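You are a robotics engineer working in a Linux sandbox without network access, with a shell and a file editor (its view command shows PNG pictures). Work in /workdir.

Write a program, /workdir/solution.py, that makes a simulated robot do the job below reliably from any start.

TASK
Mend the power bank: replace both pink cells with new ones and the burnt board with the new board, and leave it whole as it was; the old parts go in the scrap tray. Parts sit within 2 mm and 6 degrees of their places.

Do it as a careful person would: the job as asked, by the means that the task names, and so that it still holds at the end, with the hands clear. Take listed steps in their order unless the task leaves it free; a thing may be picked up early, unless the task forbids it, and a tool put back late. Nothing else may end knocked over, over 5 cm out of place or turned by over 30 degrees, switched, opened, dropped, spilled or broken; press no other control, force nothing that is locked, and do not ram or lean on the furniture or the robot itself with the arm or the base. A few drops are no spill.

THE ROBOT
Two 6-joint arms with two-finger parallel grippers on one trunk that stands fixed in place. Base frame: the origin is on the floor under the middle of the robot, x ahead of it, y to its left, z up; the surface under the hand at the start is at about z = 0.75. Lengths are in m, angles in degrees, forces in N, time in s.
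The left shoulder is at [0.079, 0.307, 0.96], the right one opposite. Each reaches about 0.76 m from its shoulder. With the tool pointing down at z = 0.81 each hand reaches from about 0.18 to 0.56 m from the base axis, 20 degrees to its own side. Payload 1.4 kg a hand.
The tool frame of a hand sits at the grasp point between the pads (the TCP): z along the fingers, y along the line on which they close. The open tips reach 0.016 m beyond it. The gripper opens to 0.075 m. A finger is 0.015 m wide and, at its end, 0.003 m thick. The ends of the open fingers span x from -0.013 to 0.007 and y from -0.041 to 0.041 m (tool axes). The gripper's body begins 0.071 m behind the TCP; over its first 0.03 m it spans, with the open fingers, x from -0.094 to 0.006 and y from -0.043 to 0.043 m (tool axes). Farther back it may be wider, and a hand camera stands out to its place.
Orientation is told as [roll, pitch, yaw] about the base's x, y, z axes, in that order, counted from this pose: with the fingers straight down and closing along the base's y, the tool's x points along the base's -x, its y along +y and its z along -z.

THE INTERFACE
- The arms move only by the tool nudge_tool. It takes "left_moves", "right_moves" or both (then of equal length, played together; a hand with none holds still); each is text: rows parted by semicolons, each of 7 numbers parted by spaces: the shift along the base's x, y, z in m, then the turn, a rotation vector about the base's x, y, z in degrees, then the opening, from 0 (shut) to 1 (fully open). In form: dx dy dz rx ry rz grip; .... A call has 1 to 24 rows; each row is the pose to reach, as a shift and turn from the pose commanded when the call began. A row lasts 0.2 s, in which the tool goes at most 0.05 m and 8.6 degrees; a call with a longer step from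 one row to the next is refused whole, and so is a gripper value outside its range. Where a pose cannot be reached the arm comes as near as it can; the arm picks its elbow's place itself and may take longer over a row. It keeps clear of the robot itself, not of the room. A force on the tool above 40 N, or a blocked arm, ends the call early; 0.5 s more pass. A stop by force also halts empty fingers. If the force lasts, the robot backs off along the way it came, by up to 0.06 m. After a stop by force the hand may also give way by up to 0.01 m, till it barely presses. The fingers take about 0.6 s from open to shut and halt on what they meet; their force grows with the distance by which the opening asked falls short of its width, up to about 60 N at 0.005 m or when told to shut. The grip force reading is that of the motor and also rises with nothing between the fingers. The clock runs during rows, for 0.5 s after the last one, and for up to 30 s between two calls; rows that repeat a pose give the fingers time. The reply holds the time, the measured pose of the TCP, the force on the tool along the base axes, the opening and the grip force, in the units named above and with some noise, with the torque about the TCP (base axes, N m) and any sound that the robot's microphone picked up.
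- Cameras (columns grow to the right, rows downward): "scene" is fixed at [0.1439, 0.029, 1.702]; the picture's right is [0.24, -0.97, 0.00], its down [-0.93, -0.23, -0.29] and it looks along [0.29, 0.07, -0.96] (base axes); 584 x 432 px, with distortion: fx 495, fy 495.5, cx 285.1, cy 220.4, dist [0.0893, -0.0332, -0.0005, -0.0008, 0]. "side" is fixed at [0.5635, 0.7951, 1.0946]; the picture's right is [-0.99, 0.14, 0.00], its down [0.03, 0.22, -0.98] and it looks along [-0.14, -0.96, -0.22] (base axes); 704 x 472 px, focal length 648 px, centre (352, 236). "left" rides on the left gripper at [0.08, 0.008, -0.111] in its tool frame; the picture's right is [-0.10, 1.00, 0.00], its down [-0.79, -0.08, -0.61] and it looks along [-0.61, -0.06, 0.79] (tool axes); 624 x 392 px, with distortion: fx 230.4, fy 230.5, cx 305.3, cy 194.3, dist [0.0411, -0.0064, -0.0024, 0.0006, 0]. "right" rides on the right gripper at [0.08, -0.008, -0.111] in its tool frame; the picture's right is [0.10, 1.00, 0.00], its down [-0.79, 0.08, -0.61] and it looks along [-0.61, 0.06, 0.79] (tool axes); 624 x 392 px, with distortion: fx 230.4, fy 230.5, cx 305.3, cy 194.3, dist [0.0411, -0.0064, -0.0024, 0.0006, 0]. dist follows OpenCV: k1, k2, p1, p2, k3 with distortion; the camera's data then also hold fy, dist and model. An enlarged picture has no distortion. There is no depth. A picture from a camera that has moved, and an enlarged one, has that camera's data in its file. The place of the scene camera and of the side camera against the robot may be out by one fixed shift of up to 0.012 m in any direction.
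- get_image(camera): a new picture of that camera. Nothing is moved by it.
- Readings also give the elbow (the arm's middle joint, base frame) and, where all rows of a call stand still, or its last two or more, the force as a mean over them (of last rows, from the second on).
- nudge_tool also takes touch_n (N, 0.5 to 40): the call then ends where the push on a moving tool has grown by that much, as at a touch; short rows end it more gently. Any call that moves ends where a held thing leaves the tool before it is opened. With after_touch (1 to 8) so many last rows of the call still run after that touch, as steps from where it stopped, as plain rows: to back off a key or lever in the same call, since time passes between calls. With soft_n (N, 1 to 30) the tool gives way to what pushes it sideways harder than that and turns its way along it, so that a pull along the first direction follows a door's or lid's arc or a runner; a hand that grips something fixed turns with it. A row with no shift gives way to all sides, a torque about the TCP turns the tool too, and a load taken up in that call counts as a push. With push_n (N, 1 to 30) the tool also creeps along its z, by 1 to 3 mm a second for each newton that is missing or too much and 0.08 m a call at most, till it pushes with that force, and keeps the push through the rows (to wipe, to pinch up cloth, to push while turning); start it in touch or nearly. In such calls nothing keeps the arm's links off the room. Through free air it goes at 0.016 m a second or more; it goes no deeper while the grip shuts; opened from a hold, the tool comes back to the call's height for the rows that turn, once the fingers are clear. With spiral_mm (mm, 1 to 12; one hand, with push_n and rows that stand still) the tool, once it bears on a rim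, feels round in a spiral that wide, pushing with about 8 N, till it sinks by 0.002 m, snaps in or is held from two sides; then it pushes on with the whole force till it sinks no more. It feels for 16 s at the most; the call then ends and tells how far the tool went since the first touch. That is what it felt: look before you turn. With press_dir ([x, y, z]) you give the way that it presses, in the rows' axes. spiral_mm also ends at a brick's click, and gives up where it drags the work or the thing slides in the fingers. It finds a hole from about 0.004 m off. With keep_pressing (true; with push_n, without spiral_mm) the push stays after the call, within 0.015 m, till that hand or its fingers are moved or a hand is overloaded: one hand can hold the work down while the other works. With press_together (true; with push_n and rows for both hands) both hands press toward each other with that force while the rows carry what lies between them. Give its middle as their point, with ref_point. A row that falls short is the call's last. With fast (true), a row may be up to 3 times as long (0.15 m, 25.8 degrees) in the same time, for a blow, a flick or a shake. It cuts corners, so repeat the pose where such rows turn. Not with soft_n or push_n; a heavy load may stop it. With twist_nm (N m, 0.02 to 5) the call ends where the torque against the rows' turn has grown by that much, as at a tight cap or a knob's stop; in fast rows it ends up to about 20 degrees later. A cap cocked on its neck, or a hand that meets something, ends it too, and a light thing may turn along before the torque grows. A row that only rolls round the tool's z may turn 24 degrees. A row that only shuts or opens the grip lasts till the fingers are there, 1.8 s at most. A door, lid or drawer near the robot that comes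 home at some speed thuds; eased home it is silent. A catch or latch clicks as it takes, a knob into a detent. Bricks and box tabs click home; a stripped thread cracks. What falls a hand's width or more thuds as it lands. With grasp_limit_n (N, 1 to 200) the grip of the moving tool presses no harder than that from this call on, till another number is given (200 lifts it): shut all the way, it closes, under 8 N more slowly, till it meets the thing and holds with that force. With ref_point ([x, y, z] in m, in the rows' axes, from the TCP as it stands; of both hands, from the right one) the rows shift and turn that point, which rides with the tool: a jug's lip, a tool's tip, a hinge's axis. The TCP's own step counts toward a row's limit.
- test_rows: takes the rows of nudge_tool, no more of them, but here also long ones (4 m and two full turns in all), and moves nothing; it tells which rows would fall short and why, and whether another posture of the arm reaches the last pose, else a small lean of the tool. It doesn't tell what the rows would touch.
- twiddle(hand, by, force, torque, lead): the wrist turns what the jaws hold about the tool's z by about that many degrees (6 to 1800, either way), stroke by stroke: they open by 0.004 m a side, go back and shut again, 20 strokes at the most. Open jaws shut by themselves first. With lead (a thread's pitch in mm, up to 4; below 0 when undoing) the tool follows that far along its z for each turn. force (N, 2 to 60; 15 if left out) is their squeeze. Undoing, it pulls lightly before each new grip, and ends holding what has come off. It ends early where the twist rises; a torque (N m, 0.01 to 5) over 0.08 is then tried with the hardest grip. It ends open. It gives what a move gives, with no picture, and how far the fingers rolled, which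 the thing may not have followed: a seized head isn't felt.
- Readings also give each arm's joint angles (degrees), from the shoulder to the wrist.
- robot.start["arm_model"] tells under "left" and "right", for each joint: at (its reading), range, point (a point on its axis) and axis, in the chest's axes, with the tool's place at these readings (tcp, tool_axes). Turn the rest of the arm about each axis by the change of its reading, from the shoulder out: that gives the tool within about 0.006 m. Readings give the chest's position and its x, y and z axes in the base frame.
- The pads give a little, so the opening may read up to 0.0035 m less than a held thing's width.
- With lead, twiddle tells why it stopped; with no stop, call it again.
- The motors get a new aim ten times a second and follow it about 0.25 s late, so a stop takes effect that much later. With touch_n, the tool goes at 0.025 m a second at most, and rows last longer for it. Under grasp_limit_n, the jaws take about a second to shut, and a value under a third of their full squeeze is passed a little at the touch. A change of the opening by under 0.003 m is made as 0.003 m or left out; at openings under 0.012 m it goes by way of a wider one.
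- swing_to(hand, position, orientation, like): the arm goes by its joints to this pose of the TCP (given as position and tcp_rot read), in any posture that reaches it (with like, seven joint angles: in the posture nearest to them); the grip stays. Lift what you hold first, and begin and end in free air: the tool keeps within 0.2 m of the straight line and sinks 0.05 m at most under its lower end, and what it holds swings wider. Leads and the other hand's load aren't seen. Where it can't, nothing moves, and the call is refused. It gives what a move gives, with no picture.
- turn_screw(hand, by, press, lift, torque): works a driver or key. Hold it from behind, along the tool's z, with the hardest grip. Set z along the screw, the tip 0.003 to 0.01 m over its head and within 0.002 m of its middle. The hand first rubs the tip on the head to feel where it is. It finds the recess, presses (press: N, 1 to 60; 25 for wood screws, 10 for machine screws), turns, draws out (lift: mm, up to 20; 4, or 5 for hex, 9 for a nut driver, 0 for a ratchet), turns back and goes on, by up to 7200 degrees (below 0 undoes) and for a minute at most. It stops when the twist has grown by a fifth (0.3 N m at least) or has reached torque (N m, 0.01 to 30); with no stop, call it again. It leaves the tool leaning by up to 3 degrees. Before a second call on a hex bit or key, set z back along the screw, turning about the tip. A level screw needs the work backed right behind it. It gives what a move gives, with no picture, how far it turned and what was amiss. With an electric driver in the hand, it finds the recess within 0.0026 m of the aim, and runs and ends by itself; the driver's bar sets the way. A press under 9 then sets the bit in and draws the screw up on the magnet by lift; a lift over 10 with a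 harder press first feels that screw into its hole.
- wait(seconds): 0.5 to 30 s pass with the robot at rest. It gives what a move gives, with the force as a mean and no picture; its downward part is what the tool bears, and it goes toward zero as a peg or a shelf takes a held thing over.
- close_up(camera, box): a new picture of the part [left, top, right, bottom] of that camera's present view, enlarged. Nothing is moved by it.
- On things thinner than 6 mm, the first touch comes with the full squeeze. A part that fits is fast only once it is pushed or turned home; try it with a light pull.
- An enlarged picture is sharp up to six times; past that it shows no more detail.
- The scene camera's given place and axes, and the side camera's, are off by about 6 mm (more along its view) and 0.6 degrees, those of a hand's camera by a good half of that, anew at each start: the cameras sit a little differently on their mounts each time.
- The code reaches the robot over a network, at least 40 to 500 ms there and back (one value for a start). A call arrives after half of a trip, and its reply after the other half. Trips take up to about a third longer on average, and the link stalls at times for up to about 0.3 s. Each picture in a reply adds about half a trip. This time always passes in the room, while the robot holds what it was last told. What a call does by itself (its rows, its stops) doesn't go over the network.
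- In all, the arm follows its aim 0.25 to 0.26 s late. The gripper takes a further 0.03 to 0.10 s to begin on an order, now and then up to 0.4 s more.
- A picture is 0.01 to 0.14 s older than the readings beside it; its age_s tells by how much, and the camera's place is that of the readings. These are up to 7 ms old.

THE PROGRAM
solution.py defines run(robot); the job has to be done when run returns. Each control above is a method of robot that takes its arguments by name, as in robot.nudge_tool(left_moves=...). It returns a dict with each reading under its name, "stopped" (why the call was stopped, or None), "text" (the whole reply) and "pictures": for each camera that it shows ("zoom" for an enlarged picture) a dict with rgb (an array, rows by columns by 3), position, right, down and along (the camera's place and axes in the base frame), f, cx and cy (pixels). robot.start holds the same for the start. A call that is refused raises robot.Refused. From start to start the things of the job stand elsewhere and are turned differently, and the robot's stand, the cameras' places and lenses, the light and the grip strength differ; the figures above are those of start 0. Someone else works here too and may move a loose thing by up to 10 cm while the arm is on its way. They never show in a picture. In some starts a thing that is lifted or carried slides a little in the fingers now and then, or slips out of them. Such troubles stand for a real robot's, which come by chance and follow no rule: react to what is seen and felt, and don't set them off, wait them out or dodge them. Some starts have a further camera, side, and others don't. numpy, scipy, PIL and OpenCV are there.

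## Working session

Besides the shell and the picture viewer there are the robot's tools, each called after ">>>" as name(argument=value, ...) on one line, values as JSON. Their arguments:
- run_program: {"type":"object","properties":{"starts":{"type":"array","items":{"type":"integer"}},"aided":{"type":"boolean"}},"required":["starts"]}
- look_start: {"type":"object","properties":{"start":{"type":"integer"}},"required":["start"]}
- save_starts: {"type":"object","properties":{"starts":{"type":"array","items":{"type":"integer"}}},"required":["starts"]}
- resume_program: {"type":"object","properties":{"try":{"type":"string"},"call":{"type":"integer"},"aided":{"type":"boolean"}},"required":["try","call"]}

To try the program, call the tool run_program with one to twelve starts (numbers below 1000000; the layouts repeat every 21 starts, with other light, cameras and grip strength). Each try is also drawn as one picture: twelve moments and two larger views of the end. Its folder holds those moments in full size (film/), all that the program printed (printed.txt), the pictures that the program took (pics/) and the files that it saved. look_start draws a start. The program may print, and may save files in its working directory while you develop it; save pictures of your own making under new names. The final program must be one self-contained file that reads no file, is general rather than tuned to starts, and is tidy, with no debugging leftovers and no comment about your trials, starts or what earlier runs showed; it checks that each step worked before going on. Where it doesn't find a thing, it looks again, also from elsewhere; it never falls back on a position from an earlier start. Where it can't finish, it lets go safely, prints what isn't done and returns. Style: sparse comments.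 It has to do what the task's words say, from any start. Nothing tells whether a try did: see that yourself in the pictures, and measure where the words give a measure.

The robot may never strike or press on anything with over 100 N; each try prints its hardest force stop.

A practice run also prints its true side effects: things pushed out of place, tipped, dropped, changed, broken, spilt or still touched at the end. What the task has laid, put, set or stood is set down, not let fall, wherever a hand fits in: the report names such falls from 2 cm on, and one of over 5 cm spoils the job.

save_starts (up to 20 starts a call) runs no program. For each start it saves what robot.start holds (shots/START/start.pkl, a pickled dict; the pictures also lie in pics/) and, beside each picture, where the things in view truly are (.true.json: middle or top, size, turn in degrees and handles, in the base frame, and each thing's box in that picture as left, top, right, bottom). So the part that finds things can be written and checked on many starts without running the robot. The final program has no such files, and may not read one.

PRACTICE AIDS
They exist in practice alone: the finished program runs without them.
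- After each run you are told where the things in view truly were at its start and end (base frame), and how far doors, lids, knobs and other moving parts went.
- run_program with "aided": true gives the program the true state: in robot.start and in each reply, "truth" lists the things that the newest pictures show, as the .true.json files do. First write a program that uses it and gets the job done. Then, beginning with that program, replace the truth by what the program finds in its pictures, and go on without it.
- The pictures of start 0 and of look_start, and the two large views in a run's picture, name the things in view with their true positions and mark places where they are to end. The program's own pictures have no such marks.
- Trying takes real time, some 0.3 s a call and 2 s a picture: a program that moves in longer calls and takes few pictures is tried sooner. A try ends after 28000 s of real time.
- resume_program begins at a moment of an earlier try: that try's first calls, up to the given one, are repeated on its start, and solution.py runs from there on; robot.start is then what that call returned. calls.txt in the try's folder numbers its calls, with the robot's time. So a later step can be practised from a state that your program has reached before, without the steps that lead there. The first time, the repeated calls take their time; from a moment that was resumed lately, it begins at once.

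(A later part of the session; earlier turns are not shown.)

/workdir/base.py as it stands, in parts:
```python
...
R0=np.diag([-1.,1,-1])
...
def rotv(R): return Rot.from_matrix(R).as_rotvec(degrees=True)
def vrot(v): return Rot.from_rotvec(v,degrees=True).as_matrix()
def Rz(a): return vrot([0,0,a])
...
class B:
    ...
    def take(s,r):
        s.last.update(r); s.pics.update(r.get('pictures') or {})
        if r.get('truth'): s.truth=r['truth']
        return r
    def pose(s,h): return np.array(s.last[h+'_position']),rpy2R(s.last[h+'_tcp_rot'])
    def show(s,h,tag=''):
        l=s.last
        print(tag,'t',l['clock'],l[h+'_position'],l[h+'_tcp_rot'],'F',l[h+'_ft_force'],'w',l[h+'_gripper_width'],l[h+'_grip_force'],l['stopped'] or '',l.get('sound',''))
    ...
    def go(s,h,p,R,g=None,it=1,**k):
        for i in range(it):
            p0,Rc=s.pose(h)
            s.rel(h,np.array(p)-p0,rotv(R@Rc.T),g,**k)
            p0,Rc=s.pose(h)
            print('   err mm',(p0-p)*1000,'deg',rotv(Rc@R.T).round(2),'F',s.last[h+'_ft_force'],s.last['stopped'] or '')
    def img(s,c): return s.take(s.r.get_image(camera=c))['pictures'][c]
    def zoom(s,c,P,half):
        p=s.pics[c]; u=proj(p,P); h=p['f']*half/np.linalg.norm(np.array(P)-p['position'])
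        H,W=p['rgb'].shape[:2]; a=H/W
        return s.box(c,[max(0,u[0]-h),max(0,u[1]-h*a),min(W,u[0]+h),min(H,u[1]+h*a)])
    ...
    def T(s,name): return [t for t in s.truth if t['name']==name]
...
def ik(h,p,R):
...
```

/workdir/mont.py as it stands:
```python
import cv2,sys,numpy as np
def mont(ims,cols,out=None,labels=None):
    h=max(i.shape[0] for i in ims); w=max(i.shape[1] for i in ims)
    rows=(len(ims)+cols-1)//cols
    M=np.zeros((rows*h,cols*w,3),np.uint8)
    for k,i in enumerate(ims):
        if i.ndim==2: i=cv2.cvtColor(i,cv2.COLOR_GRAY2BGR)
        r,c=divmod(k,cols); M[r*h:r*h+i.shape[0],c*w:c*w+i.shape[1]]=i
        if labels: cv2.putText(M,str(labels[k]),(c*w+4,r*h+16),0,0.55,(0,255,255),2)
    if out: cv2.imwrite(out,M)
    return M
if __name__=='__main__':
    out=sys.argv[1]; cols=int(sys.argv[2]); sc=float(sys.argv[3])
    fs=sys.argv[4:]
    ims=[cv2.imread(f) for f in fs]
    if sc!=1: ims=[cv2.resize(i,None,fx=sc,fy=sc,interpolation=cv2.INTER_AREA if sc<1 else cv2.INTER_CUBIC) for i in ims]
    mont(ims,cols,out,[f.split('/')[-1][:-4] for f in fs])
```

View /workdir/v/a.png

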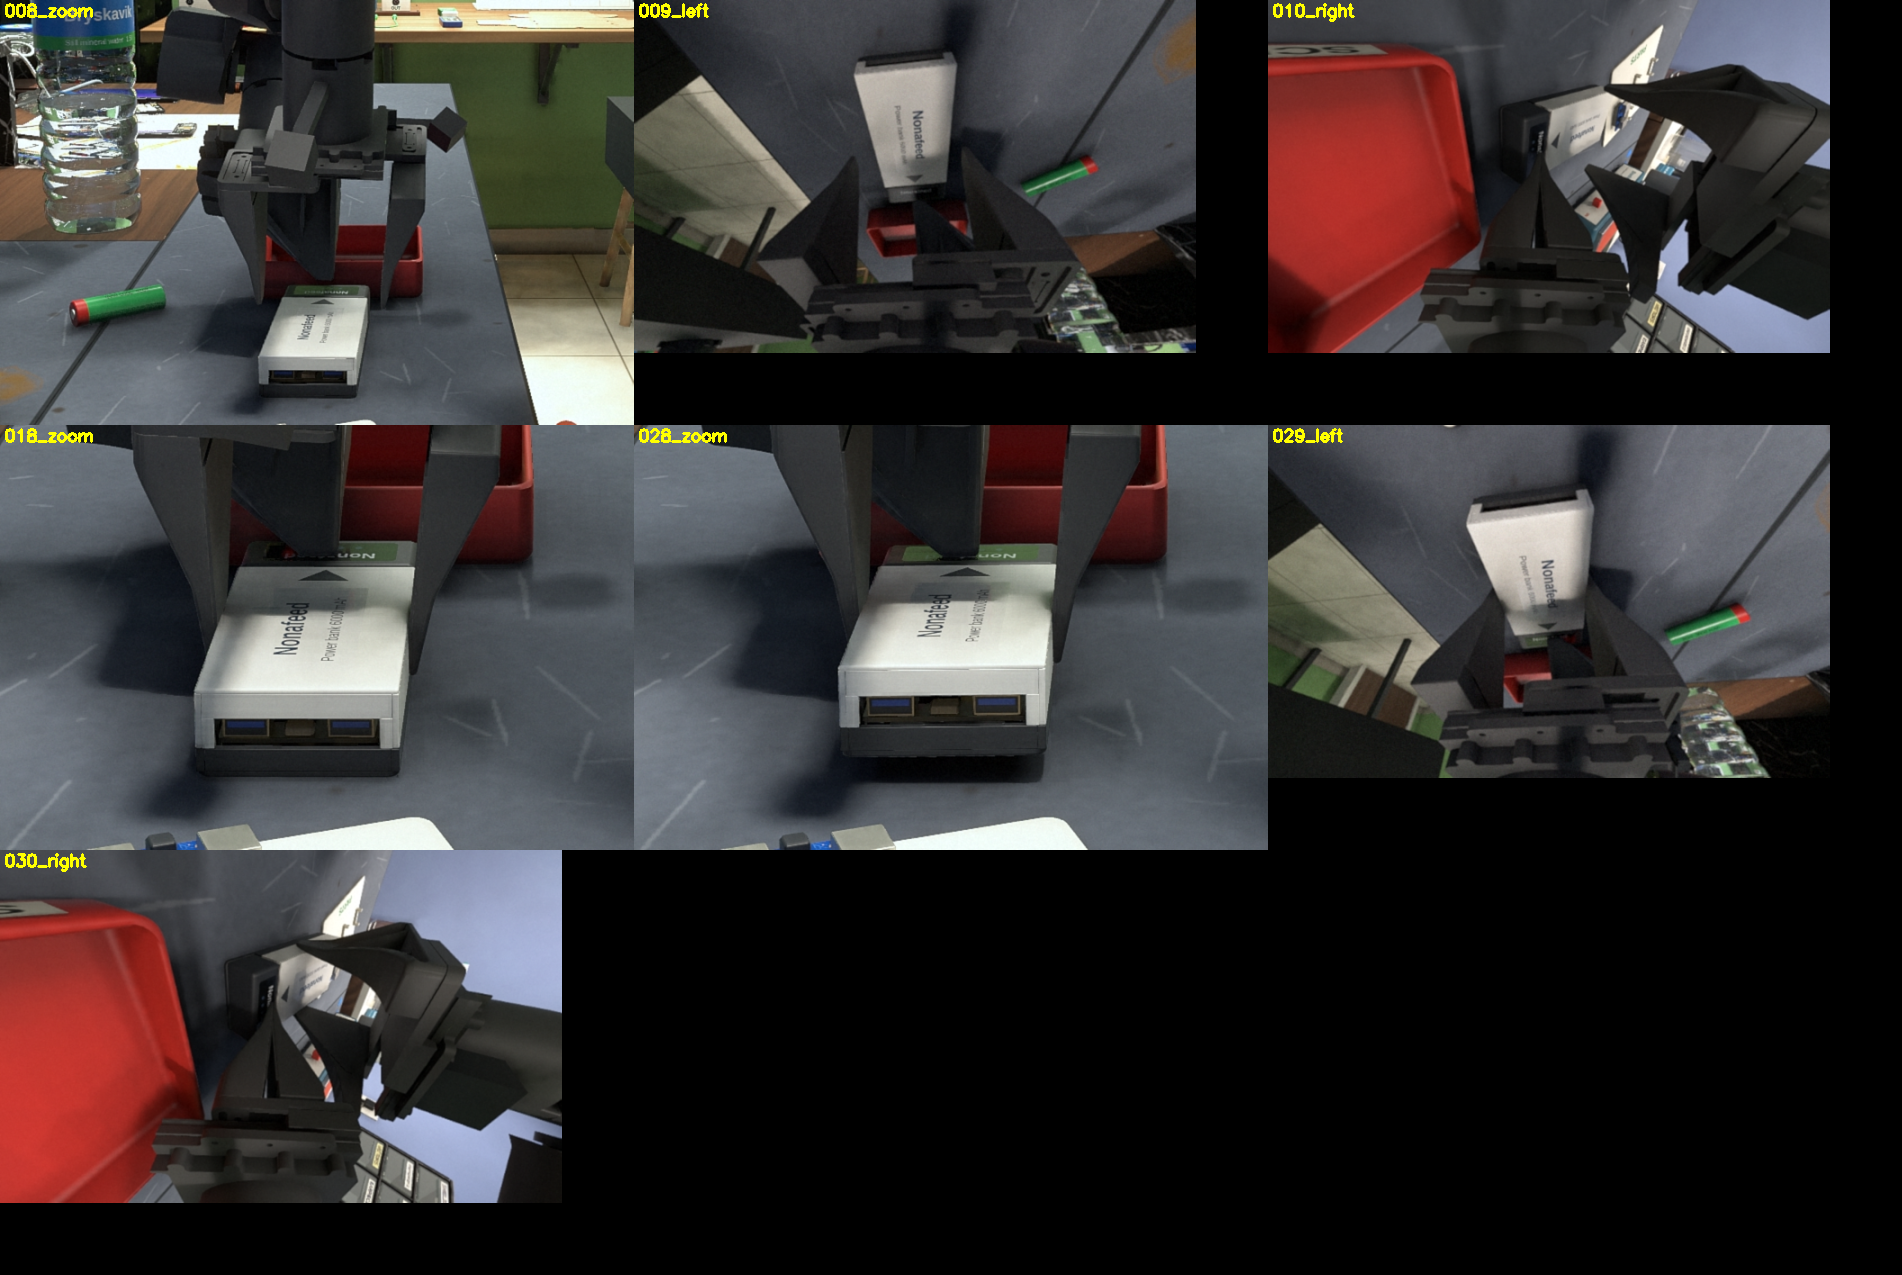

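```bash
cd /workdir; cat >> base.py <<'EOF'
def fk(h,q):
    sg=1 if h=='left' else -1
    A=Rz(-sg*q[0]); o=np.array([0.06,0.3*sg,0.96]); n=A[:,1]
    pl=lambda a:A@[np.cos(np.radians(a)),0,np.sin(np.radians(a))]
    s=o+0.02*A[:,0]; e=s+0.264*pl(90-q[1]); w=e+0.2522*pl(103.77-q[1]-q[2]); t=q[1]+q[2]+q[3]
    W=w+0.074*pl(90-t); B_=A@vrot([0,t-180,0])
    R=B_@vrot([sg*(q[4]-90),0,0])@Rz(sg*q[5])@R0
    p=W-R@[-0.044,0,-0.1663]
    ax=np.array([[0,0,-sg],n,n,n,sg*B_[:,0],-sg*R[:,2]]); pts=np.array([o,s,e,w,W,W])
    return p,R,np.vstack([np.cross(ax,p-pts).T,ax.T])
EOF
cat > e.py <<'EOF'
def tr(b): print('    ',[ (t['name'][:14],t['centre'],t['yaw'],t['tilt']) for t in b.truth if 'power' in t['name'] or 'pink' in t['name']])
LOG=[]
class B2(B):
    def __init__(s,r):
        B.__init__(s,r); s.cmd={h:s.pose(h) for h in('left','right')}
    def rel(s,h,d=(0,0,0),r=(0,0,0),*a,**k):
        out=B.rel(s,h,d,r,*a,**k)
        s.cmd[h]=(s.cmd[h][0]+d,vrot(r)@s.cmd[h][1])
        LOG.append((h,s.cmd[h],{k:v for k,v in out.items() if k.startswith(h+'_') or k=='stopped'}))
        return out
def run(robot):
    b=B2(robot)
    cs=b.T('power bank case')[0]; C=np.array(cs['centre']); C[2]=.75; Rc=Rz(cs['yaw'])
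    RL=Rc@vrot([0,-20,0])@R0; RR=Rc@Rz(90)@vrot([50,0,0])@R0
    b.go('left',C+Rc@[-0.03,0,0.1],RL,it=1)
    b.go('right',C+Rc@[0.08,0,0.1],RR,g=0,it=1)
    tip=C+Rc@[0.047,0,0.027]
    b.go('right',tip-RR[:,2]*0.016+[0,0,0.008],RR,it=3)
    b.go('left',C+Rc@[0.012,0,0.06],RL,it=2)
    print('-----')
    K=np.array([80,80,80,10,10,10.])
    def dq(h,F):
        p,R=b.pose(h); q,_=ik(h,p,R); J=fk(h,q)[2]
        p2,R2,_=fk(h,q+np.degrees(J[:3].T@F/K)); return p2-p,rotv(R2@R.T)
    b.rel('right',[0,0,-0.012],hold=2); b.show('right')
    for i in range(4):
        b.rel('right',*dq('right',np.array([0,0,-6.])),n=3,hold=2); b.show('right')
    tr(b)
    b.go('left',C+Rc@[0.012,0,0.029],RL,it=2)
    b.rel('left',g=0,hold=2,grasp_limit_n=200); b.show('left');tr(b)
    b.zoom('side',C+[0,0,0.02],0.1); b.img('right')
    for i in range(7):
        b.rel('left',*dq('left',np.array([0,0,3.])),n=2,hold=2); b.show('left'); tr(b)
        if 'sound' in b.last['text']: print(b.last['text'])
    b.zoom('side',C+[0,0,0.02],0.1)
    b.img('right')
    pickle.dump(LOG,open('log.pkl','wb'))
EOF
cat base.py e.py > solution.py
```

```text
(no output)
```

>>> run_program(starts=[9], aided=true)

```text
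start 9: the program ran to its end; ended at 31 s after 26 calls; force stops 0; side effects: pb case is still touched; pb lid is still touched; picture: runs/006_start9/film.png
truly, at the start (base frame, m): power bank case middle [0.412, -0.057, 0.763], turned -92.0 degrees; new board middle [0.439, 0.094, 0.766], turned -70.0 degrees; new green cell middle [0.559, -0.13, 0.759], turned 34.0 degrees; new green cell middle [0.282, 0.107, 0.759], turned -116.0 degrees; white power bank lid middle [0.412, -0.043, 0.768], turned -92.0 degrees; burnt board middle [0.413, -0.006, 0.763], turned -92.0 degrees; scrap tray top [0.405, -0.215, 0.754], turned -90.0 degrees; red scrap tray middle [0.405, -0.215, 0.765], turned -90.0 degrees; white spares tray middle [0.414, 0.128, 0.756], turned -70.0 degrees; large water bottle middle [0.638, -0.371, 0.907], turned -50.0 degrees; blue bottle cap middle [0.638, -0.371, 1.061], turned -50.0 degrees; warmer switch middle [0.587, 0.064, 0.783], slid to -0.0 (shut 0.0, open 0.016)
truly, at the end (base frame, m): power bank case middle [0.412, -0.054, 0.763], turned -92.0 degrees; new board middle [0.439, 0.094, 0.766], turned -70.0 degrees; new green cell middle [0.559, -0.13, 0.759], turned 34.0 degrees; new green cell middle [0.282, 0.107, 0.759], turned -116.0 degrees; yellow cell clip middle [0.412, -0.054, 0.767], turned -92.0 degrees; white power bank lid middle [0.454, -0.089, 0.849], turned -94.0 degrees; pink cell middle [0.429, -0.054, 0.763], turned -92.0 degrees; pink cell middle [0.396, -0.053, 0.763], turned -92.0 degrees; burnt board middle [0.414, -0.003, 0.763], turned -92.0 degrees; scrap tray top [0.405, -0.215, 0.754], turned -90.0 degrees; red scrap tray middle [0.405, -0.215, 0.765], turned -90.0 degrees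; white spares tray middle [0.414, 0.128, 0.756], turned -70.0 degrees; warmer switch middle [0.587, 0.064, 0.783], slid to -0.0 (shut 0.0, open 0.016); large water bottle middle [0.638, -0.371, 0.907], turned -50.0 degrees; white glue spreader middle [0.75, -0.111, 0.753], turned -82.0 degrees; screen warmer middle [0.67, 0.13, 0.785], turned -90.0 degrees
truly, parts that move: warmer switch slides from 0 (shut) to 16 (open) mm: -0 at the start, -0 to -0 on the way, -0 at the end
, 0.9] 
   err mm [-0.7812  3.3927  1.    ] deg [-0.09  0.29 -0.1 ] F [-7.3, 6.6, 0.7] 
   err mm [ 0.3188 -1.5073 -0.3   ] deg [-0.01 -0.19  0.17] F [-2.7, 2.9, -2.0] 
-----
 t 11.4 [0.4103, -0.1136, 0.7925] [51.1, 0.3, -2.1] F [-1.3, -0.6, 2.7] w 0.0 38.3  
 t 13.0 [0.4105, -0.1146, 0.7903] [50.7, 0.2, -2.1] F [-0.9, -0.7, 9.3] w 0.0 38.6  
 t 14.6 [0.4103, -0.1145, 0.7886] [50.5, 0.6, -2.3] F [-1.2, -2.2, 15.0] w 0.0 38.3  
 t 16.2 [0.4102, -0.1145, 0.7871] [50.3, 1.1, -2.6] F [-1.9, -2.1, 21.5] w 0.0 38.4  
 t 17.9 [0.4103, -0.114, 0.7852] [50.3, 2.7, -3.7] F [-2.4, -4.0, 30.3] w 0.0 38.1  
     [('power bank cas', [0.412, -0.055, 0.763], -92.0, 0), ('white power ba', [0.412, -0.042, 0.768], -92.0, 0)]
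   err mm [ 0.1188 -1.9073  2.3   ] deg [-0.21 -0.27  0.1 ] F [0.5, 0.1, 2.5] 
   err mm [ 0.5188 -0.1073  1.1   ] deg [-0.11 -0.18  0.27] F [0.9, 0.2, 0.3] 
 t 20.9 [0.4148, -0.0692, 0.779] [0.7, -20.0, -92.0] F [0.4, -0.4, 1.5] w 0.0576 50.1  
     [('power bank cas', [0.412, -0.055, 0.763], -92.0, 0), ('white power ba', [0.412, -0.041, 0.768], -92.0, 0)]
 t 22.6 [0.4148, -0.0696, 0.7795] [0.7, -20.1, -92.1] F [0.3, 0.0, -0.4] w 0.0576 49.8  
     [('power bank cas', [0.412, -0.055, 0.763], -92.0, 0), ('white power ba', [0.412, -0.041, 0.768], -92.0, 0)]
 t 24.0 [0.4154, -0.0697, 0.7798] [0.7, -20.1, -92.0] F [-0.8, 0.2, -4.9] w 0.0576 50.0  
     [('power bank cas', [0.412, -0.054, 0.763], -92.0, 0), ('white power ba', [0.412, -0.04, 0.768], -92.0, 0)]
 t 25.4 [0.4167, -0.0705, 0.7915] [0.9, -20.1, -92.0] F [-0.7, 2.3, -2.1] w 0.0576 50.0  
     [('power bank cas', [0.412, -0.054, 0.763], -92.0, 0), ('white power ba', [0.414, -0.041, 0.78], -92.0, 0)]
 t 26.9 [0.433, -0.0886, 0.8171] [5.4, -24.5, -93.9] F [1.6, -1.3, -0.4] w 0.0576 49.8  
     [('power bank cas', [0.412, -0.054, 0.763], -92.0, 0), ('white power ba', [0.432, -0.06, 0.804], -92.0, 6)]
 t 28.3 [0.4411, -0.0988, 0.8332] [7.8, -27.0, -95.2] F [0.4, 0.3, -2.0] w 0.0576 50.0  
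     [('power bank cas', [0.412, -0.054, 0.763], -92.0, 0), ('white power ba', [0.44, -0.071, 0.819], -93.0, 9)]
 t 29.7 [0.4477, -0.1075, 0.8502] [10.3, -29.4, -96.7] F [0.0, 1.3, -1.1] w 0.0576 49.9  
     [('power bank cas', [0.412, -0.054, 0.763], -92.0, 0), ('white power ba', [0.447, -0.081, 0.835], -93.0, 13)]
 t 31.1 [0.4544, -0.1145, 0.8646] [13.0, -31.1, -98.2] F [2.1, -0.9, -1.3] w 0.0576 50.3  
     [('power bank cas', [0.412, -0.054, 0.763], -92.0, 0), ('white power ba', [0.454, -0.089, 0.849], -94.0, 16)]
```

```bash
cd /workdir
cat > e.py <<'EOF'
def run(robot):
    b=B(robot); b.g={'left':0,'right':0}
    C=np.array([.412,-.054,.75]); Rc=Rz(-92)
    b.go('left',[.40,.2,.9],Rz(-60)@R0)
    b.rel('right',[0,0,0.1]); b.show('right')
    b.go('right',[.35,-.25,.88],R0,g=1)
    b.img('scene'); b.img('side')
    b.zoom('scene',C+[0,0,0.015],0.08)
    b.zoom('side',C+[0,0,0.015],0.06)
    for t in b.truth:
        if 'pink' in t['name'] or 'clip' in t['name'] or 'burnt' in t['name']or 'case' in t['name']: print(t)
    b.go('right',C+[0.04,0,0.07],Rz(-2)@R0,it=1)
    b.img('right'); b.zoom('right',C+[0,0,0.015],0.075)
    b.go('right',C+[0.08,0,0.04],Rz(-2)@vrot([0,-25,0])@R0,it=1)
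    b.img('right'); b.zoom('right',C+[0,0,0.015],0.075)
    b.go('right',C+[0.0,0.04,0.07],Rz(88)@R0,it=1)
    b.img('right'); b.zoom('right',C+[0,0,0.015],0.085)
    b.go('right',C+[0.0,-0.05,0.06],Rz(88)@vrot([0,0,0])@R0,it=1)
    b.img('right'); b.zoom('right',C+[0,0,0.015],0.05)
EOF
cat base.py e.py > solution.py
```

```text
(no output)
```

>>> resume_program(try="006_start9", call=26, aided=true)

```text
start 9: the program ran to its end; ended at 47 s after 19 calls; force stops 0; side effects: pb lid is still touched; picture: runs/007_start9/film.png
truly, at the start (base frame, m): power bank case middle [0.412, -0.057, 0.763], turned -92.0 degrees; new board middle [0.439, 0.094, 0.766], turned -70.0 degrees; new green cell middle [0.559, -0.13, 0.759], turned 34.0 degrees; new green cell middle [0.282, 0.107, 0.759], turned -116.0 degrees; white power bank lid middle [0.412, -0.043, 0.768], turned -92.0 degrees; burnt board middle [0.413, -0.006, 0.763], turned -92.0 degrees; scrap tray top [0.405, -0.215, 0.754], turned -90.0 degrees; red scrap tray middle [0.405, -0.215, 0.765], turned -90.0 degrees; white spares tray middle [0.414, 0.128, 0.756], turned -70.0 degrees; large water bottle middle [0.638, -0.371, 0.907], turned -50.0 degrees; blue bottle cap middle [0.638, -0.371, 1.061], turned -50.0 degrees; warmer switch middle [0.587, 0.064, 0.783], slid to -0.0 (shut 0.0, open 0.016)
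truly, at the end (base frame, m): power bank case middle [0.392, -0.099, 0.763], turned -94.0 degrees; new board middle [0.439, 0.094, 0.766], turned -70.0 degrees; new green cell middle [0.559, -0.13, 0.759], turned 34.0 degrees; new green cell middle [0.282, 0.107, 0.759], turned -116.0 degrees; yellow cell clip middle [0.392, -0.099, 0.767], turned -94.0 degrees; white power bank lid middle [0.384, 0.223, 0.906], turned -60.0 degrees; pink cell middle [0.408, -0.1, 0.763], turned -94.0 degrees; pink cell middle [0.376, -0.098, 0.763], turned -94.0 degrees; burnt board middle [0.395, -0.048, 0.763], turned -94.0 degrees; scrap tray top [0.404, -0.232, 0.754], turned -89.0 degrees; red scrap tray middle [0.404, -0.232, 0.765], turned -89.0 degrees; white spares tray middle [0.414, 0.128, 0.756], turned -70.0 degrees; warmer switch middle [0.587, 0.064, 0.783], slid to -0.0 (shut 0.0, open 0.016); clear beaker middle [0.595, 0.405, 0.853], turned -90.0 degrees; screen warmer middle [0.67, 0.13, 0.785], turned -90.0 degrees; antistatic brush middle [0.518, 0.499, 0.804], turned -86.0 degrees
truly, parts that move: warmer switch slides from 0 (shut) to 16 (open) mm: -0 at the start, -0 to -0 on the way, -0 at the end
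   err mm [ 3.8 -3.9  6.4] deg [-0.47 -1.19 -0.59] F [-0.3, 1.1, 0.4] 
 t 35.2 [0.3877, -0.1503, 0.7949] [32.6, 2.8, -4.0] F [4.3, 0.7, -0.6] w 0.0 39.3  
   err mm [-4.4 -5.4 -4. ] deg [-2.    0.38  1.11] F [1.9, 1.3, -1.2] 
{'name': 'power bank case', 'centre': [0.392, -0.099, 0.763], 'size': [0.132, 0.058, 0.027], 'yaw': -94.0, 'tilt': 0, 'foot_top_z': [0.75, 0.777]}
{'name': 'yellow cell clip', 'centre': [0.392, -0.099, 0.767], 'size': [0.014, 0.051, 0.014], 'yaw': -94.0, 'tilt': 0, 'foot_top_z': [0.76, 0.774]}
{'name': 'pink cell', 'centre': [0.408, -0.1, 0.763], 'size': [0.065, 0.018, 0.018], 'yaw': -94.0, 'tilt': 0, 'foot_top_z': [0.754, 0.772]}
{'name': 'pink cell', 'centre': [0.376, -0.098, 0.763], 'size': [0.065, 0.018, 0.018], 'yaw': -94.0, 'tilt': 0, 'foot_top_z': [0.754, 0.772]}
{'name': 'burnt board', 'centre': [0.395, -0.048, 0.763], 'size': [0.022, 0.046, 0.008], 'yaw': -94.0, 'tilt': 0, 'foot_top_z': [0.759, 0.767]}
   err mm [ 3.8 -0.1  3. ] deg [-0.22 -0.69  0.3 ] F [-9.3, -5.7, -0.9] 
   err mm [-4.1 -0.6 -5.1] deg [ 0.12  0.8  -0.06] F [-2.3, -0.6, 0.8] 
   err mm [2.1 0.9 4.3] deg [ 0.7  -0.03 -0.1 ] F [-5.4, -5.4, -0.7] 
   err mm [-1.2  1.7 -1.7] deg [0.12 0.6  0.  ] F [3.8, 3.6, -0.3]
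```

```bash
cd /workdir; python3 mont.py v/a.png 3 1 $(ls runs/007_start9/pics/*zoom.png | tail -6)
```

```text
(no output)
```

View /workdir/v/a.png

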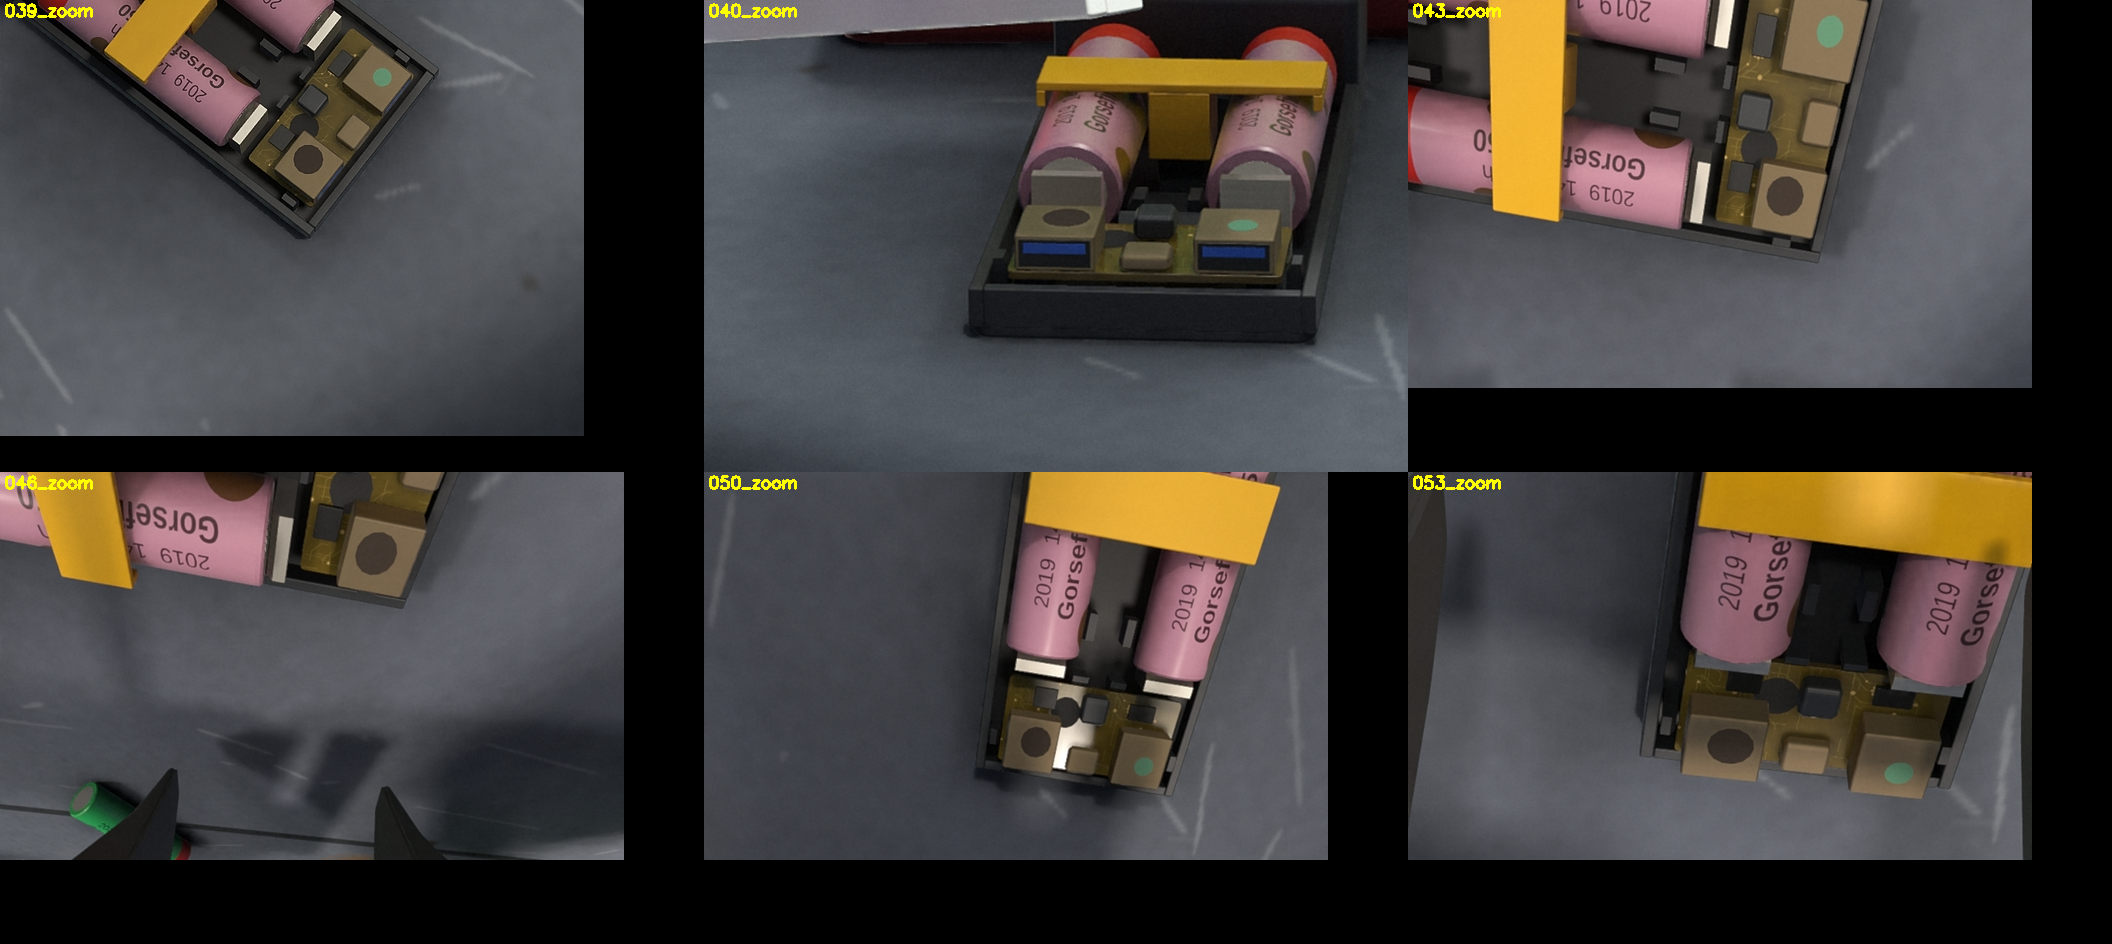

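```bash
cd /workdir; cat > e.py <<'EOF'
def run(robot):
    b=B(robot); b.g={'left':0,'right':1}
    C=np.array([.392,-.099,.75]); Rc=Rz(-94)
    b.go('right',C+[0.04,0,0.07],Rz(-4)@R0,it=1)
    b.img('right'); b.zoom('right',C+[0,0,0.015],0.08)
    b.go('right',C+[0.0,0,0.045],Rz(-4)@vrot([0,-20,0])@R0,it=2)
    b.img('right'); b.zoom('right',C+[0,0,0.015],0.07)
    b.go('right',C+[0.0,0.1,0.06],Rz(86)@R0,it=1)
    b.img('right'); b.zoom('right',C+[0,0,0.015],0.1)
    b.go('right',[.33,-.28,.88],R0,g=1)
    b.img('scene'); b.img('side')
    b.zoom('scene',C+[0,0,0.015],0.075)
    b.zoom('side',C+[0,0,0.015],0.05)
    b.go('left',[.40,.2,.93],Rz(-60)@vrot([50,0,0])@R0)
    b.zoom('side',[.39,.21,.93],0.09)
    b.go('left',[.40,.2,.93],Rz(-20)@vrot([80,0,0])@R0)
    b.zoom('side',[.39,.21,.93],0.09)
    b.img('left')
EOF
cat base.py e.py > solution.py
```

```text
(no output)
```

>>> resume_program(try="007_start9", call=45, aided=true)

```text
start 9: the program ran to its end; ended at 65 s after 20 calls; force stops 0; side effects: pb lid is still touched; picture: runs/008_start9/film.png
truly, at the start (base frame, m): power bank case middle [0.412, -0.057, 0.763], turned -92.0 degrees; new board middle [0.439, 0.094, 0.766], turned -70.0 degrees; new green cell middle [0.559, -0.13, 0.759], turned 34.0 degrees; new green cell middle [0.282, 0.107, 0.759], turned -116.0 degrees; white power bank lid middle [0.412, -0.043, 0.768], turned -92.0 degrees; burnt board middle [0.413, -0.006, 0.763], turned -92.0 degrees; scrap tray top [0.405, -0.215, 0.754], turned -90.0 degrees; red scrap tray middle [0.405, -0.215, 0.765], turned -90.0 degrees; white spares tray middle [0.414, 0.128, 0.756], turned -70.0 degrees; large water bottle middle [0.638, -0.371, 0.907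], turned -50.0 degrees; blue bottle cap middle [0.638, -0.371, 1.061], turned -50.0 degrees; warmer switch middle [0.587, 0.064, 0.783], slid to -0.0 (shut 0.0, open 0.016)
truly, at the end (base frame, m): power bank case middle [0.392, -0.099, 0.763], turned -94.0 degrees; new board middle [0.439, 0.094, 0.766], turned -70.0 degrees; new green cell middle [0.559, -0.13, 0.759], turned 34.0 degrees; new green cell middle [0.282, 0.107, 0.759], turned -116.0 degrees; yellow cell clip middle [0.392, -0.099, 0.767], turned -94.0 degrees; white power bank lid middle [0.356, 0.213, 0.923], turned -8.0 degrees; pink cell middle [0.408, -0.1, 0.763], turned -94.0 degrees; pink cell middle [0.376, -0.098, 0.763], turned -94.0 degrees; burnt board middle [0.395, -0.048, 0.763], turned -94.0 degrees; scrap tray top [0.404, -0.232, 0.754], turned -89.0 degrees; red scrap tray middle [0.404, -0.232, 0.765], turned -89.0 degrees; white spares tray middle [0.414, 0.128, 0.756], turned -70.0 degrees; warmer switch middle [0.587, 0.064, 0.783], slid to -0.0 (shut 0.0, open 0.016); blue opening pick middle [0.589, 0.285, 0.75], turned -81.0 degrees; large water bottle middle [0.638, -0.371, 0.907], turned -50.0 degrees; screen warmer middle [0.67, 0.13, 0.785], turned -90.0 degrees
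truly, parts that move: warmer switch slides from 0 (shut) to 16 (open) mm: -0 at the start, -0 to -0 on the way, -0 at the end
   err mm [ 0.4  0.3 -0.8] deg [-0.39  0.23  0.6 ] F [1.6, 1.3, 0.3] 
   err mm [ 2.2 -2.6 -0.1] deg [-0.18  0.11 -0.27] F [3.3, 1.8, -0.2] 
   err mm [-1.1  0.   0.5] deg [ 0.01  0.1  -0.1 ] F [-0.2, -0.2, -0.7] 
   err mm [  0.7 -12.9   1.6] deg [  2.35  -2.25 -12.04] F [-1.7, -1.2, 0.7] 
   err mm [ 1.8  1.5 -1.8] deg [0.2 0.  0.7] F [2.5, 0.8, 1.2] 
   err mm [-1.6 -0.9  0.2] deg [-0.16  0.48 -0.3 ] F [3.1, -3.6, -0.3] 
   err mm [-2.2  0.7  1.2] deg [-5.61  4.1  -8.91] F [0.3, -3.4, -1.3]
```

```bash
cd /workdir; tail -3 runs/007_start9/calls.txt; python3 mont.py v/a.png 3 1 $(ls runs/008_start9/pics/*zoom.png | tail -7) $(ls runs/008_start9/pics/*left.png | tail -1)
```

```text
43 46.5 s nudge_tool
44 46.6 s get_image
45 46.8 s close_up
```

View /workdir/v/a.png

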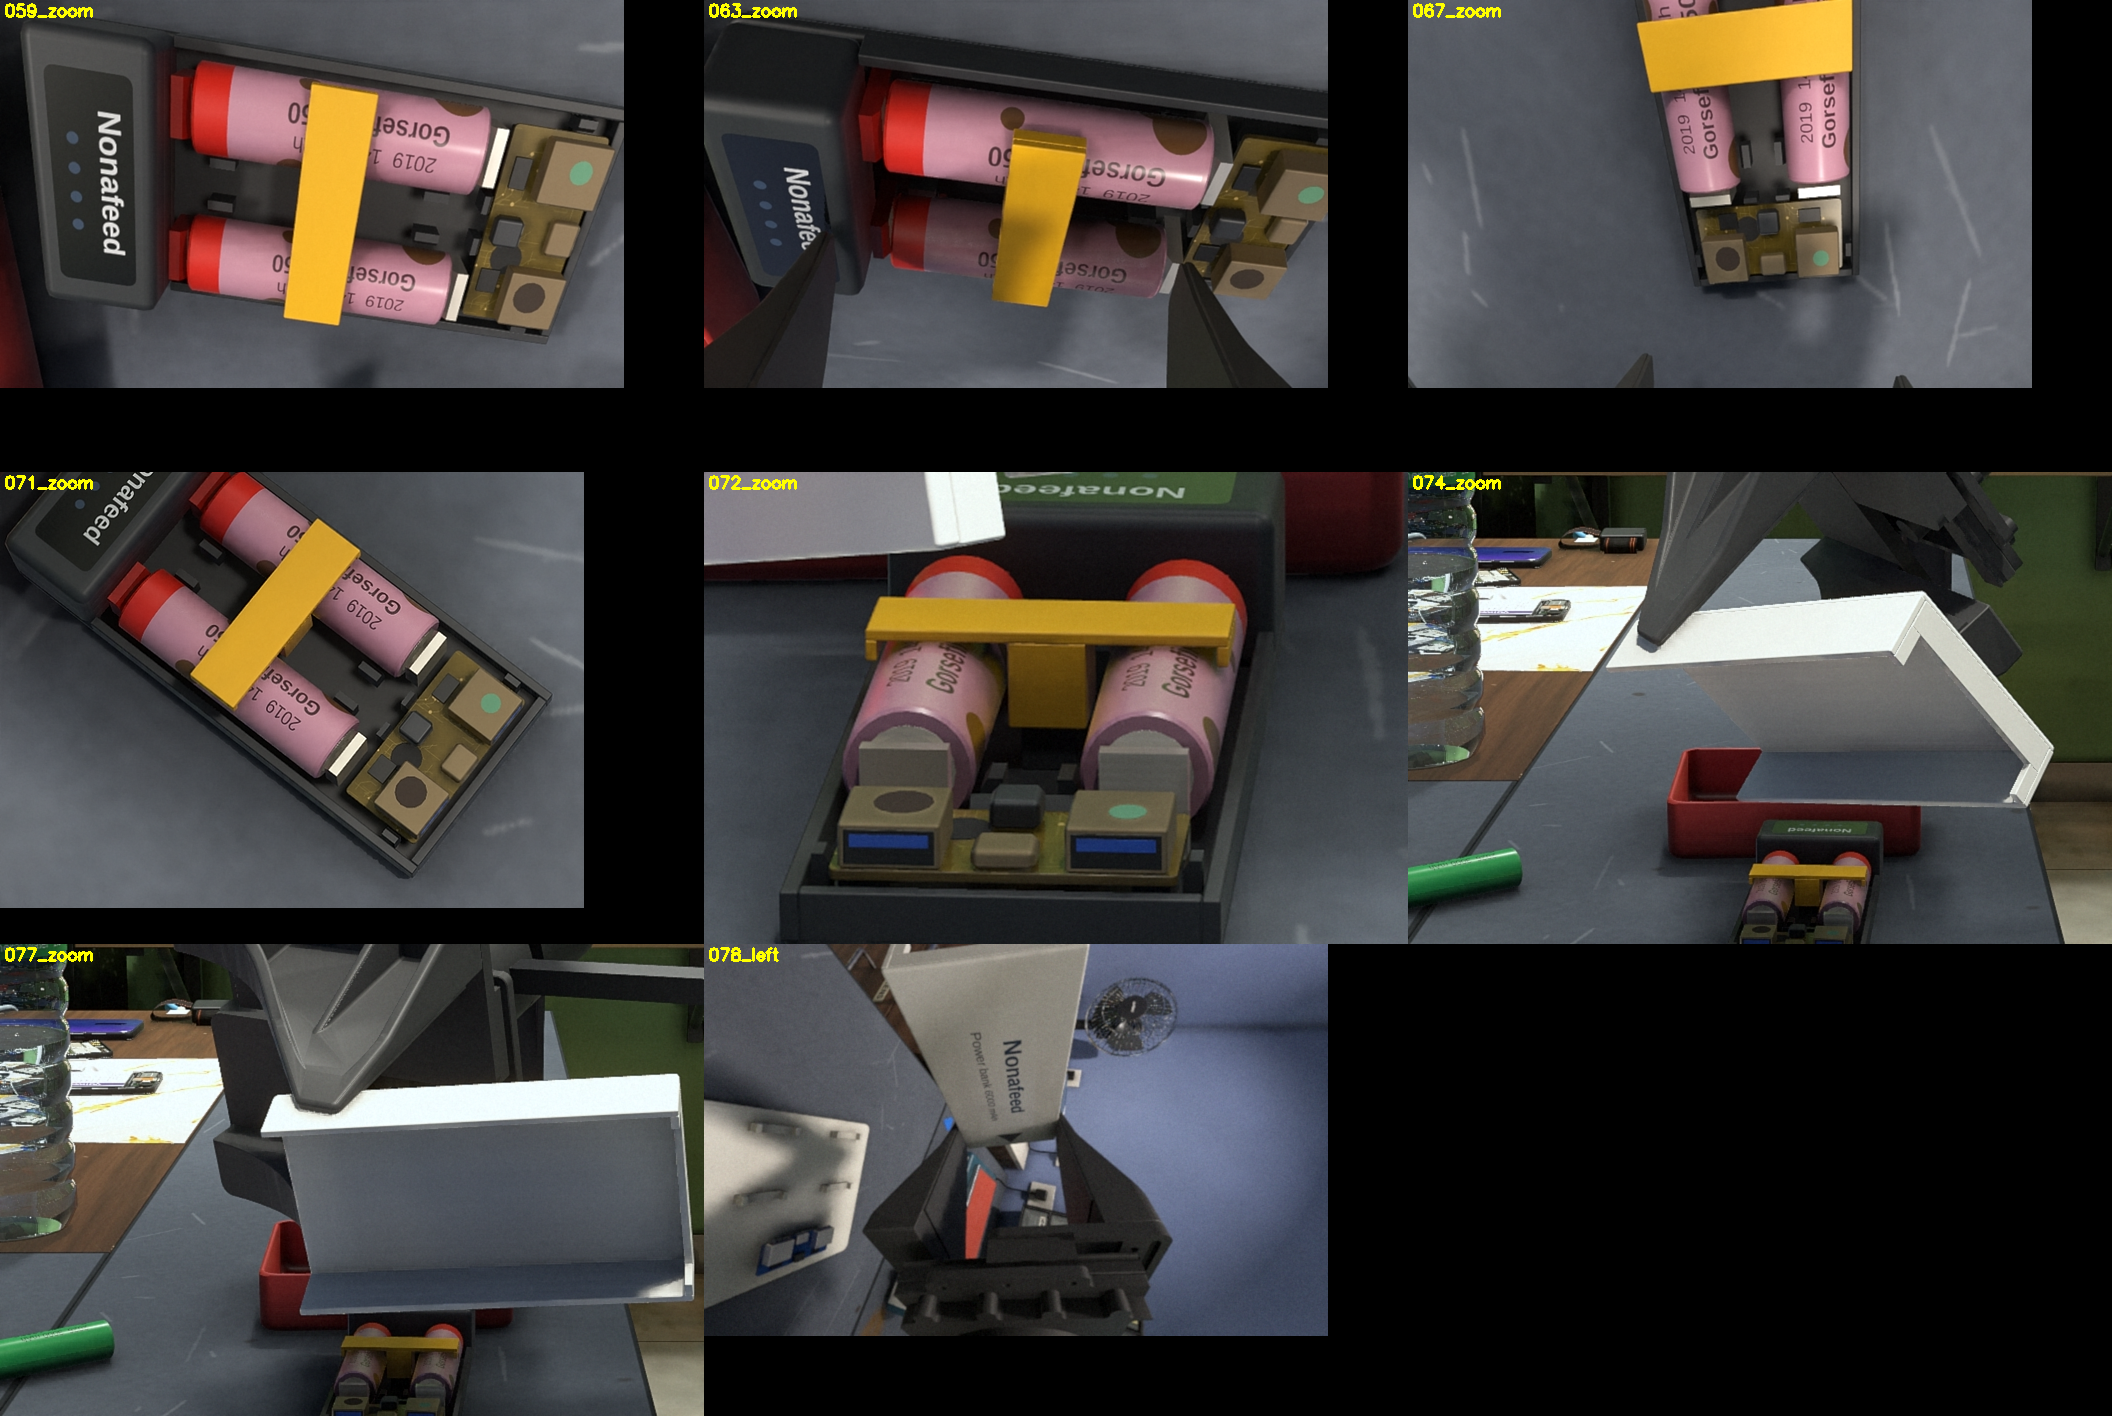

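```bash
cd /workdir
cat > e.py <<'EOF'
LOG=[]
class B2(B):
    def __init__(s,r):
        B.__init__(s,r); s.cmd={h:s.pose(h) for h in('left','right')}
    def rel(s,h,d=(0,0,0),r=(0,0,0),*a,**k):
        out=B.rel(s,h,d,r,*a,**k)
        s.cmd[h]=(s.cmd[h][0]+d,vrot(r)@s.cmd[h][1]); s.log(h,'m')
        return out
    def log(s,h,tag):
        out=s.last
        LOG.append((h,tag,ik(h,*s.cmd[h])[0],np.delete(out['arm_model'][h]['at'],2),np.r_[out[h+'_ft_force'],out[h+'_moment']],out['clock'],s.pose(h)))
    def jq(s,h,dq,**k):
        q=ik(h,*s.cmd[h])[0]+dq; p,R,_=fk(h,q)
        s.rel(h,p-s.cmd[h][0],rotv(R@s.cmd[h][1].T),**k)
def run(robot):
    b=B2(robot)
    for h,P,Y in (('right',[.41,-.06,.85],88),('left',[.41,.05,.85],-60)):
        b.log(h,'s')
        b.go(h,P,Rz(Y)@R0)
        for i in range(2): b.take(robot.wait(seconds=1.5)); b.log(h,'w')
        st=np.array([.2,.2,.2,.4,.4,.4])
        for sg in (1,-1):
            for i in range(10): b.jq(h,sg*st)
            b.take(robot.wait(seconds=3)); b.log(h,'w')
        for m in (1,2,4,8,16):
            for sg in (1,1,-1,-1): b.jq(h,sg*st*m*[1,-1,1,1,1,1])
        b.go(h,[.35,.25 if h=='left' else -.25,.9],R0)
    pickle.dump(LOG,open('log.pkl','wb'))
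EOF
cat base.py e.py > solution.py
```

```text
(no output)
```

>>> run_program(starts=[10])

```text
start 10: the program ran to its end; ended at 122 s after 92 calls; force stops 0; side effects: none; picture: runs/009_start10/film.png
truly, at the start (base frame, m): power bank case middle [0.461, -0.065, 0.763], turned -79.0 degrees; new board middle [0.495, 0.056, 0.766], turned -83.0 degrees; new green cell middle [0.597, 0.2, 0.759], turned 167.0 degrees; new green cell middle [0.606, 0.088, 0.759], turned -60.0 degrees; white power bank lid middle [0.458, -0.052, 0.768], turned -79.0 degrees; burnt board middle [0.451, -0.015, 0.763], turned -79.0 degrees; scrap tray top [0.635, -0.092, 0.754], turned -38.0 degrees; white spares tray middle [0.478, 0.095, 0.756], turned -83.0 degrees; red scrap tray middle [0.635, -0.092, 0.765], turned -38.0 degrees; antistatic brush middle [0.618, 0.499, 0.804], turned -86.0 degrees
truly, at the end (base frame, m): power bank case middle [0.461, -0.065, 0.763], turned -79.0 degrees; new board middle [0.495, 0.056, 0.766], turned -83.0 degrees; new green cell middle [0.597, 0.2, 0.759], turned 167.0 degrees; new green cell middle [0.606, 0.088, 0.759], turned -60.0 degrees; white power bank lid middle [0.458, -0.052, 0.768], turned -79.0 degrees; burnt board middle [0.451, -0.015, 0.763], turned -79.0 degrees; scrap tray top [0.635, -0.092, 0.754], turned -38.0 degrees; white spares tray middle [0.478, 0.095, 0.756], turned -83.0 degrees; red scrap tray middle [0.635, -0.092, 0.765], turned -38.0 degrees; antistatic brush middle [0.618, 0.499, 0.804], turned -86.0 degrees; blue opening pick middle [0.689, 0.285, 0.75], turned -81.0 degrees; clear beaker middle [0.695, 0.405, 0.853], turned -90.0 degrees; warmer switch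 middle [0.687, 0.064, 0.783], slid to -0.0 (shut 0.0, open 0.016); large water bottle middle [0.738, -0.371, 0.907], turned -50.0 degrees; blue opening pick middle [0.729, 0.286, 0.75], turned -100.0 degrees; blue bottle cap middle [0.738, -0.371, 1.061], turned -50.0 degrees
truly, parts that move: warmer switch slides from 0 (shut) to 16 (open) mm: -0 at the start, -0 to -0 on the way, -0 at the end
   err mm [-0.6 -2.4  0.8] deg [-0.19  0.31 -0.3 ] F [-6.4, -4.6, -1.0] 
   err mm [ 1.8  0.8 -1. ] deg [0.  0.  0.4] F [1.6, 0.3, 0.1] 
   err mm [0.6 2.6 0.5] deg [-0.04 -0.14  0.5 ] F [-7.4, 5.5, -0.3] 
   err mm [ 1.8 -2.  -2.8] deg [-0.  -0.2 -0.8] F [3.4, -1.4, 0.2]
```

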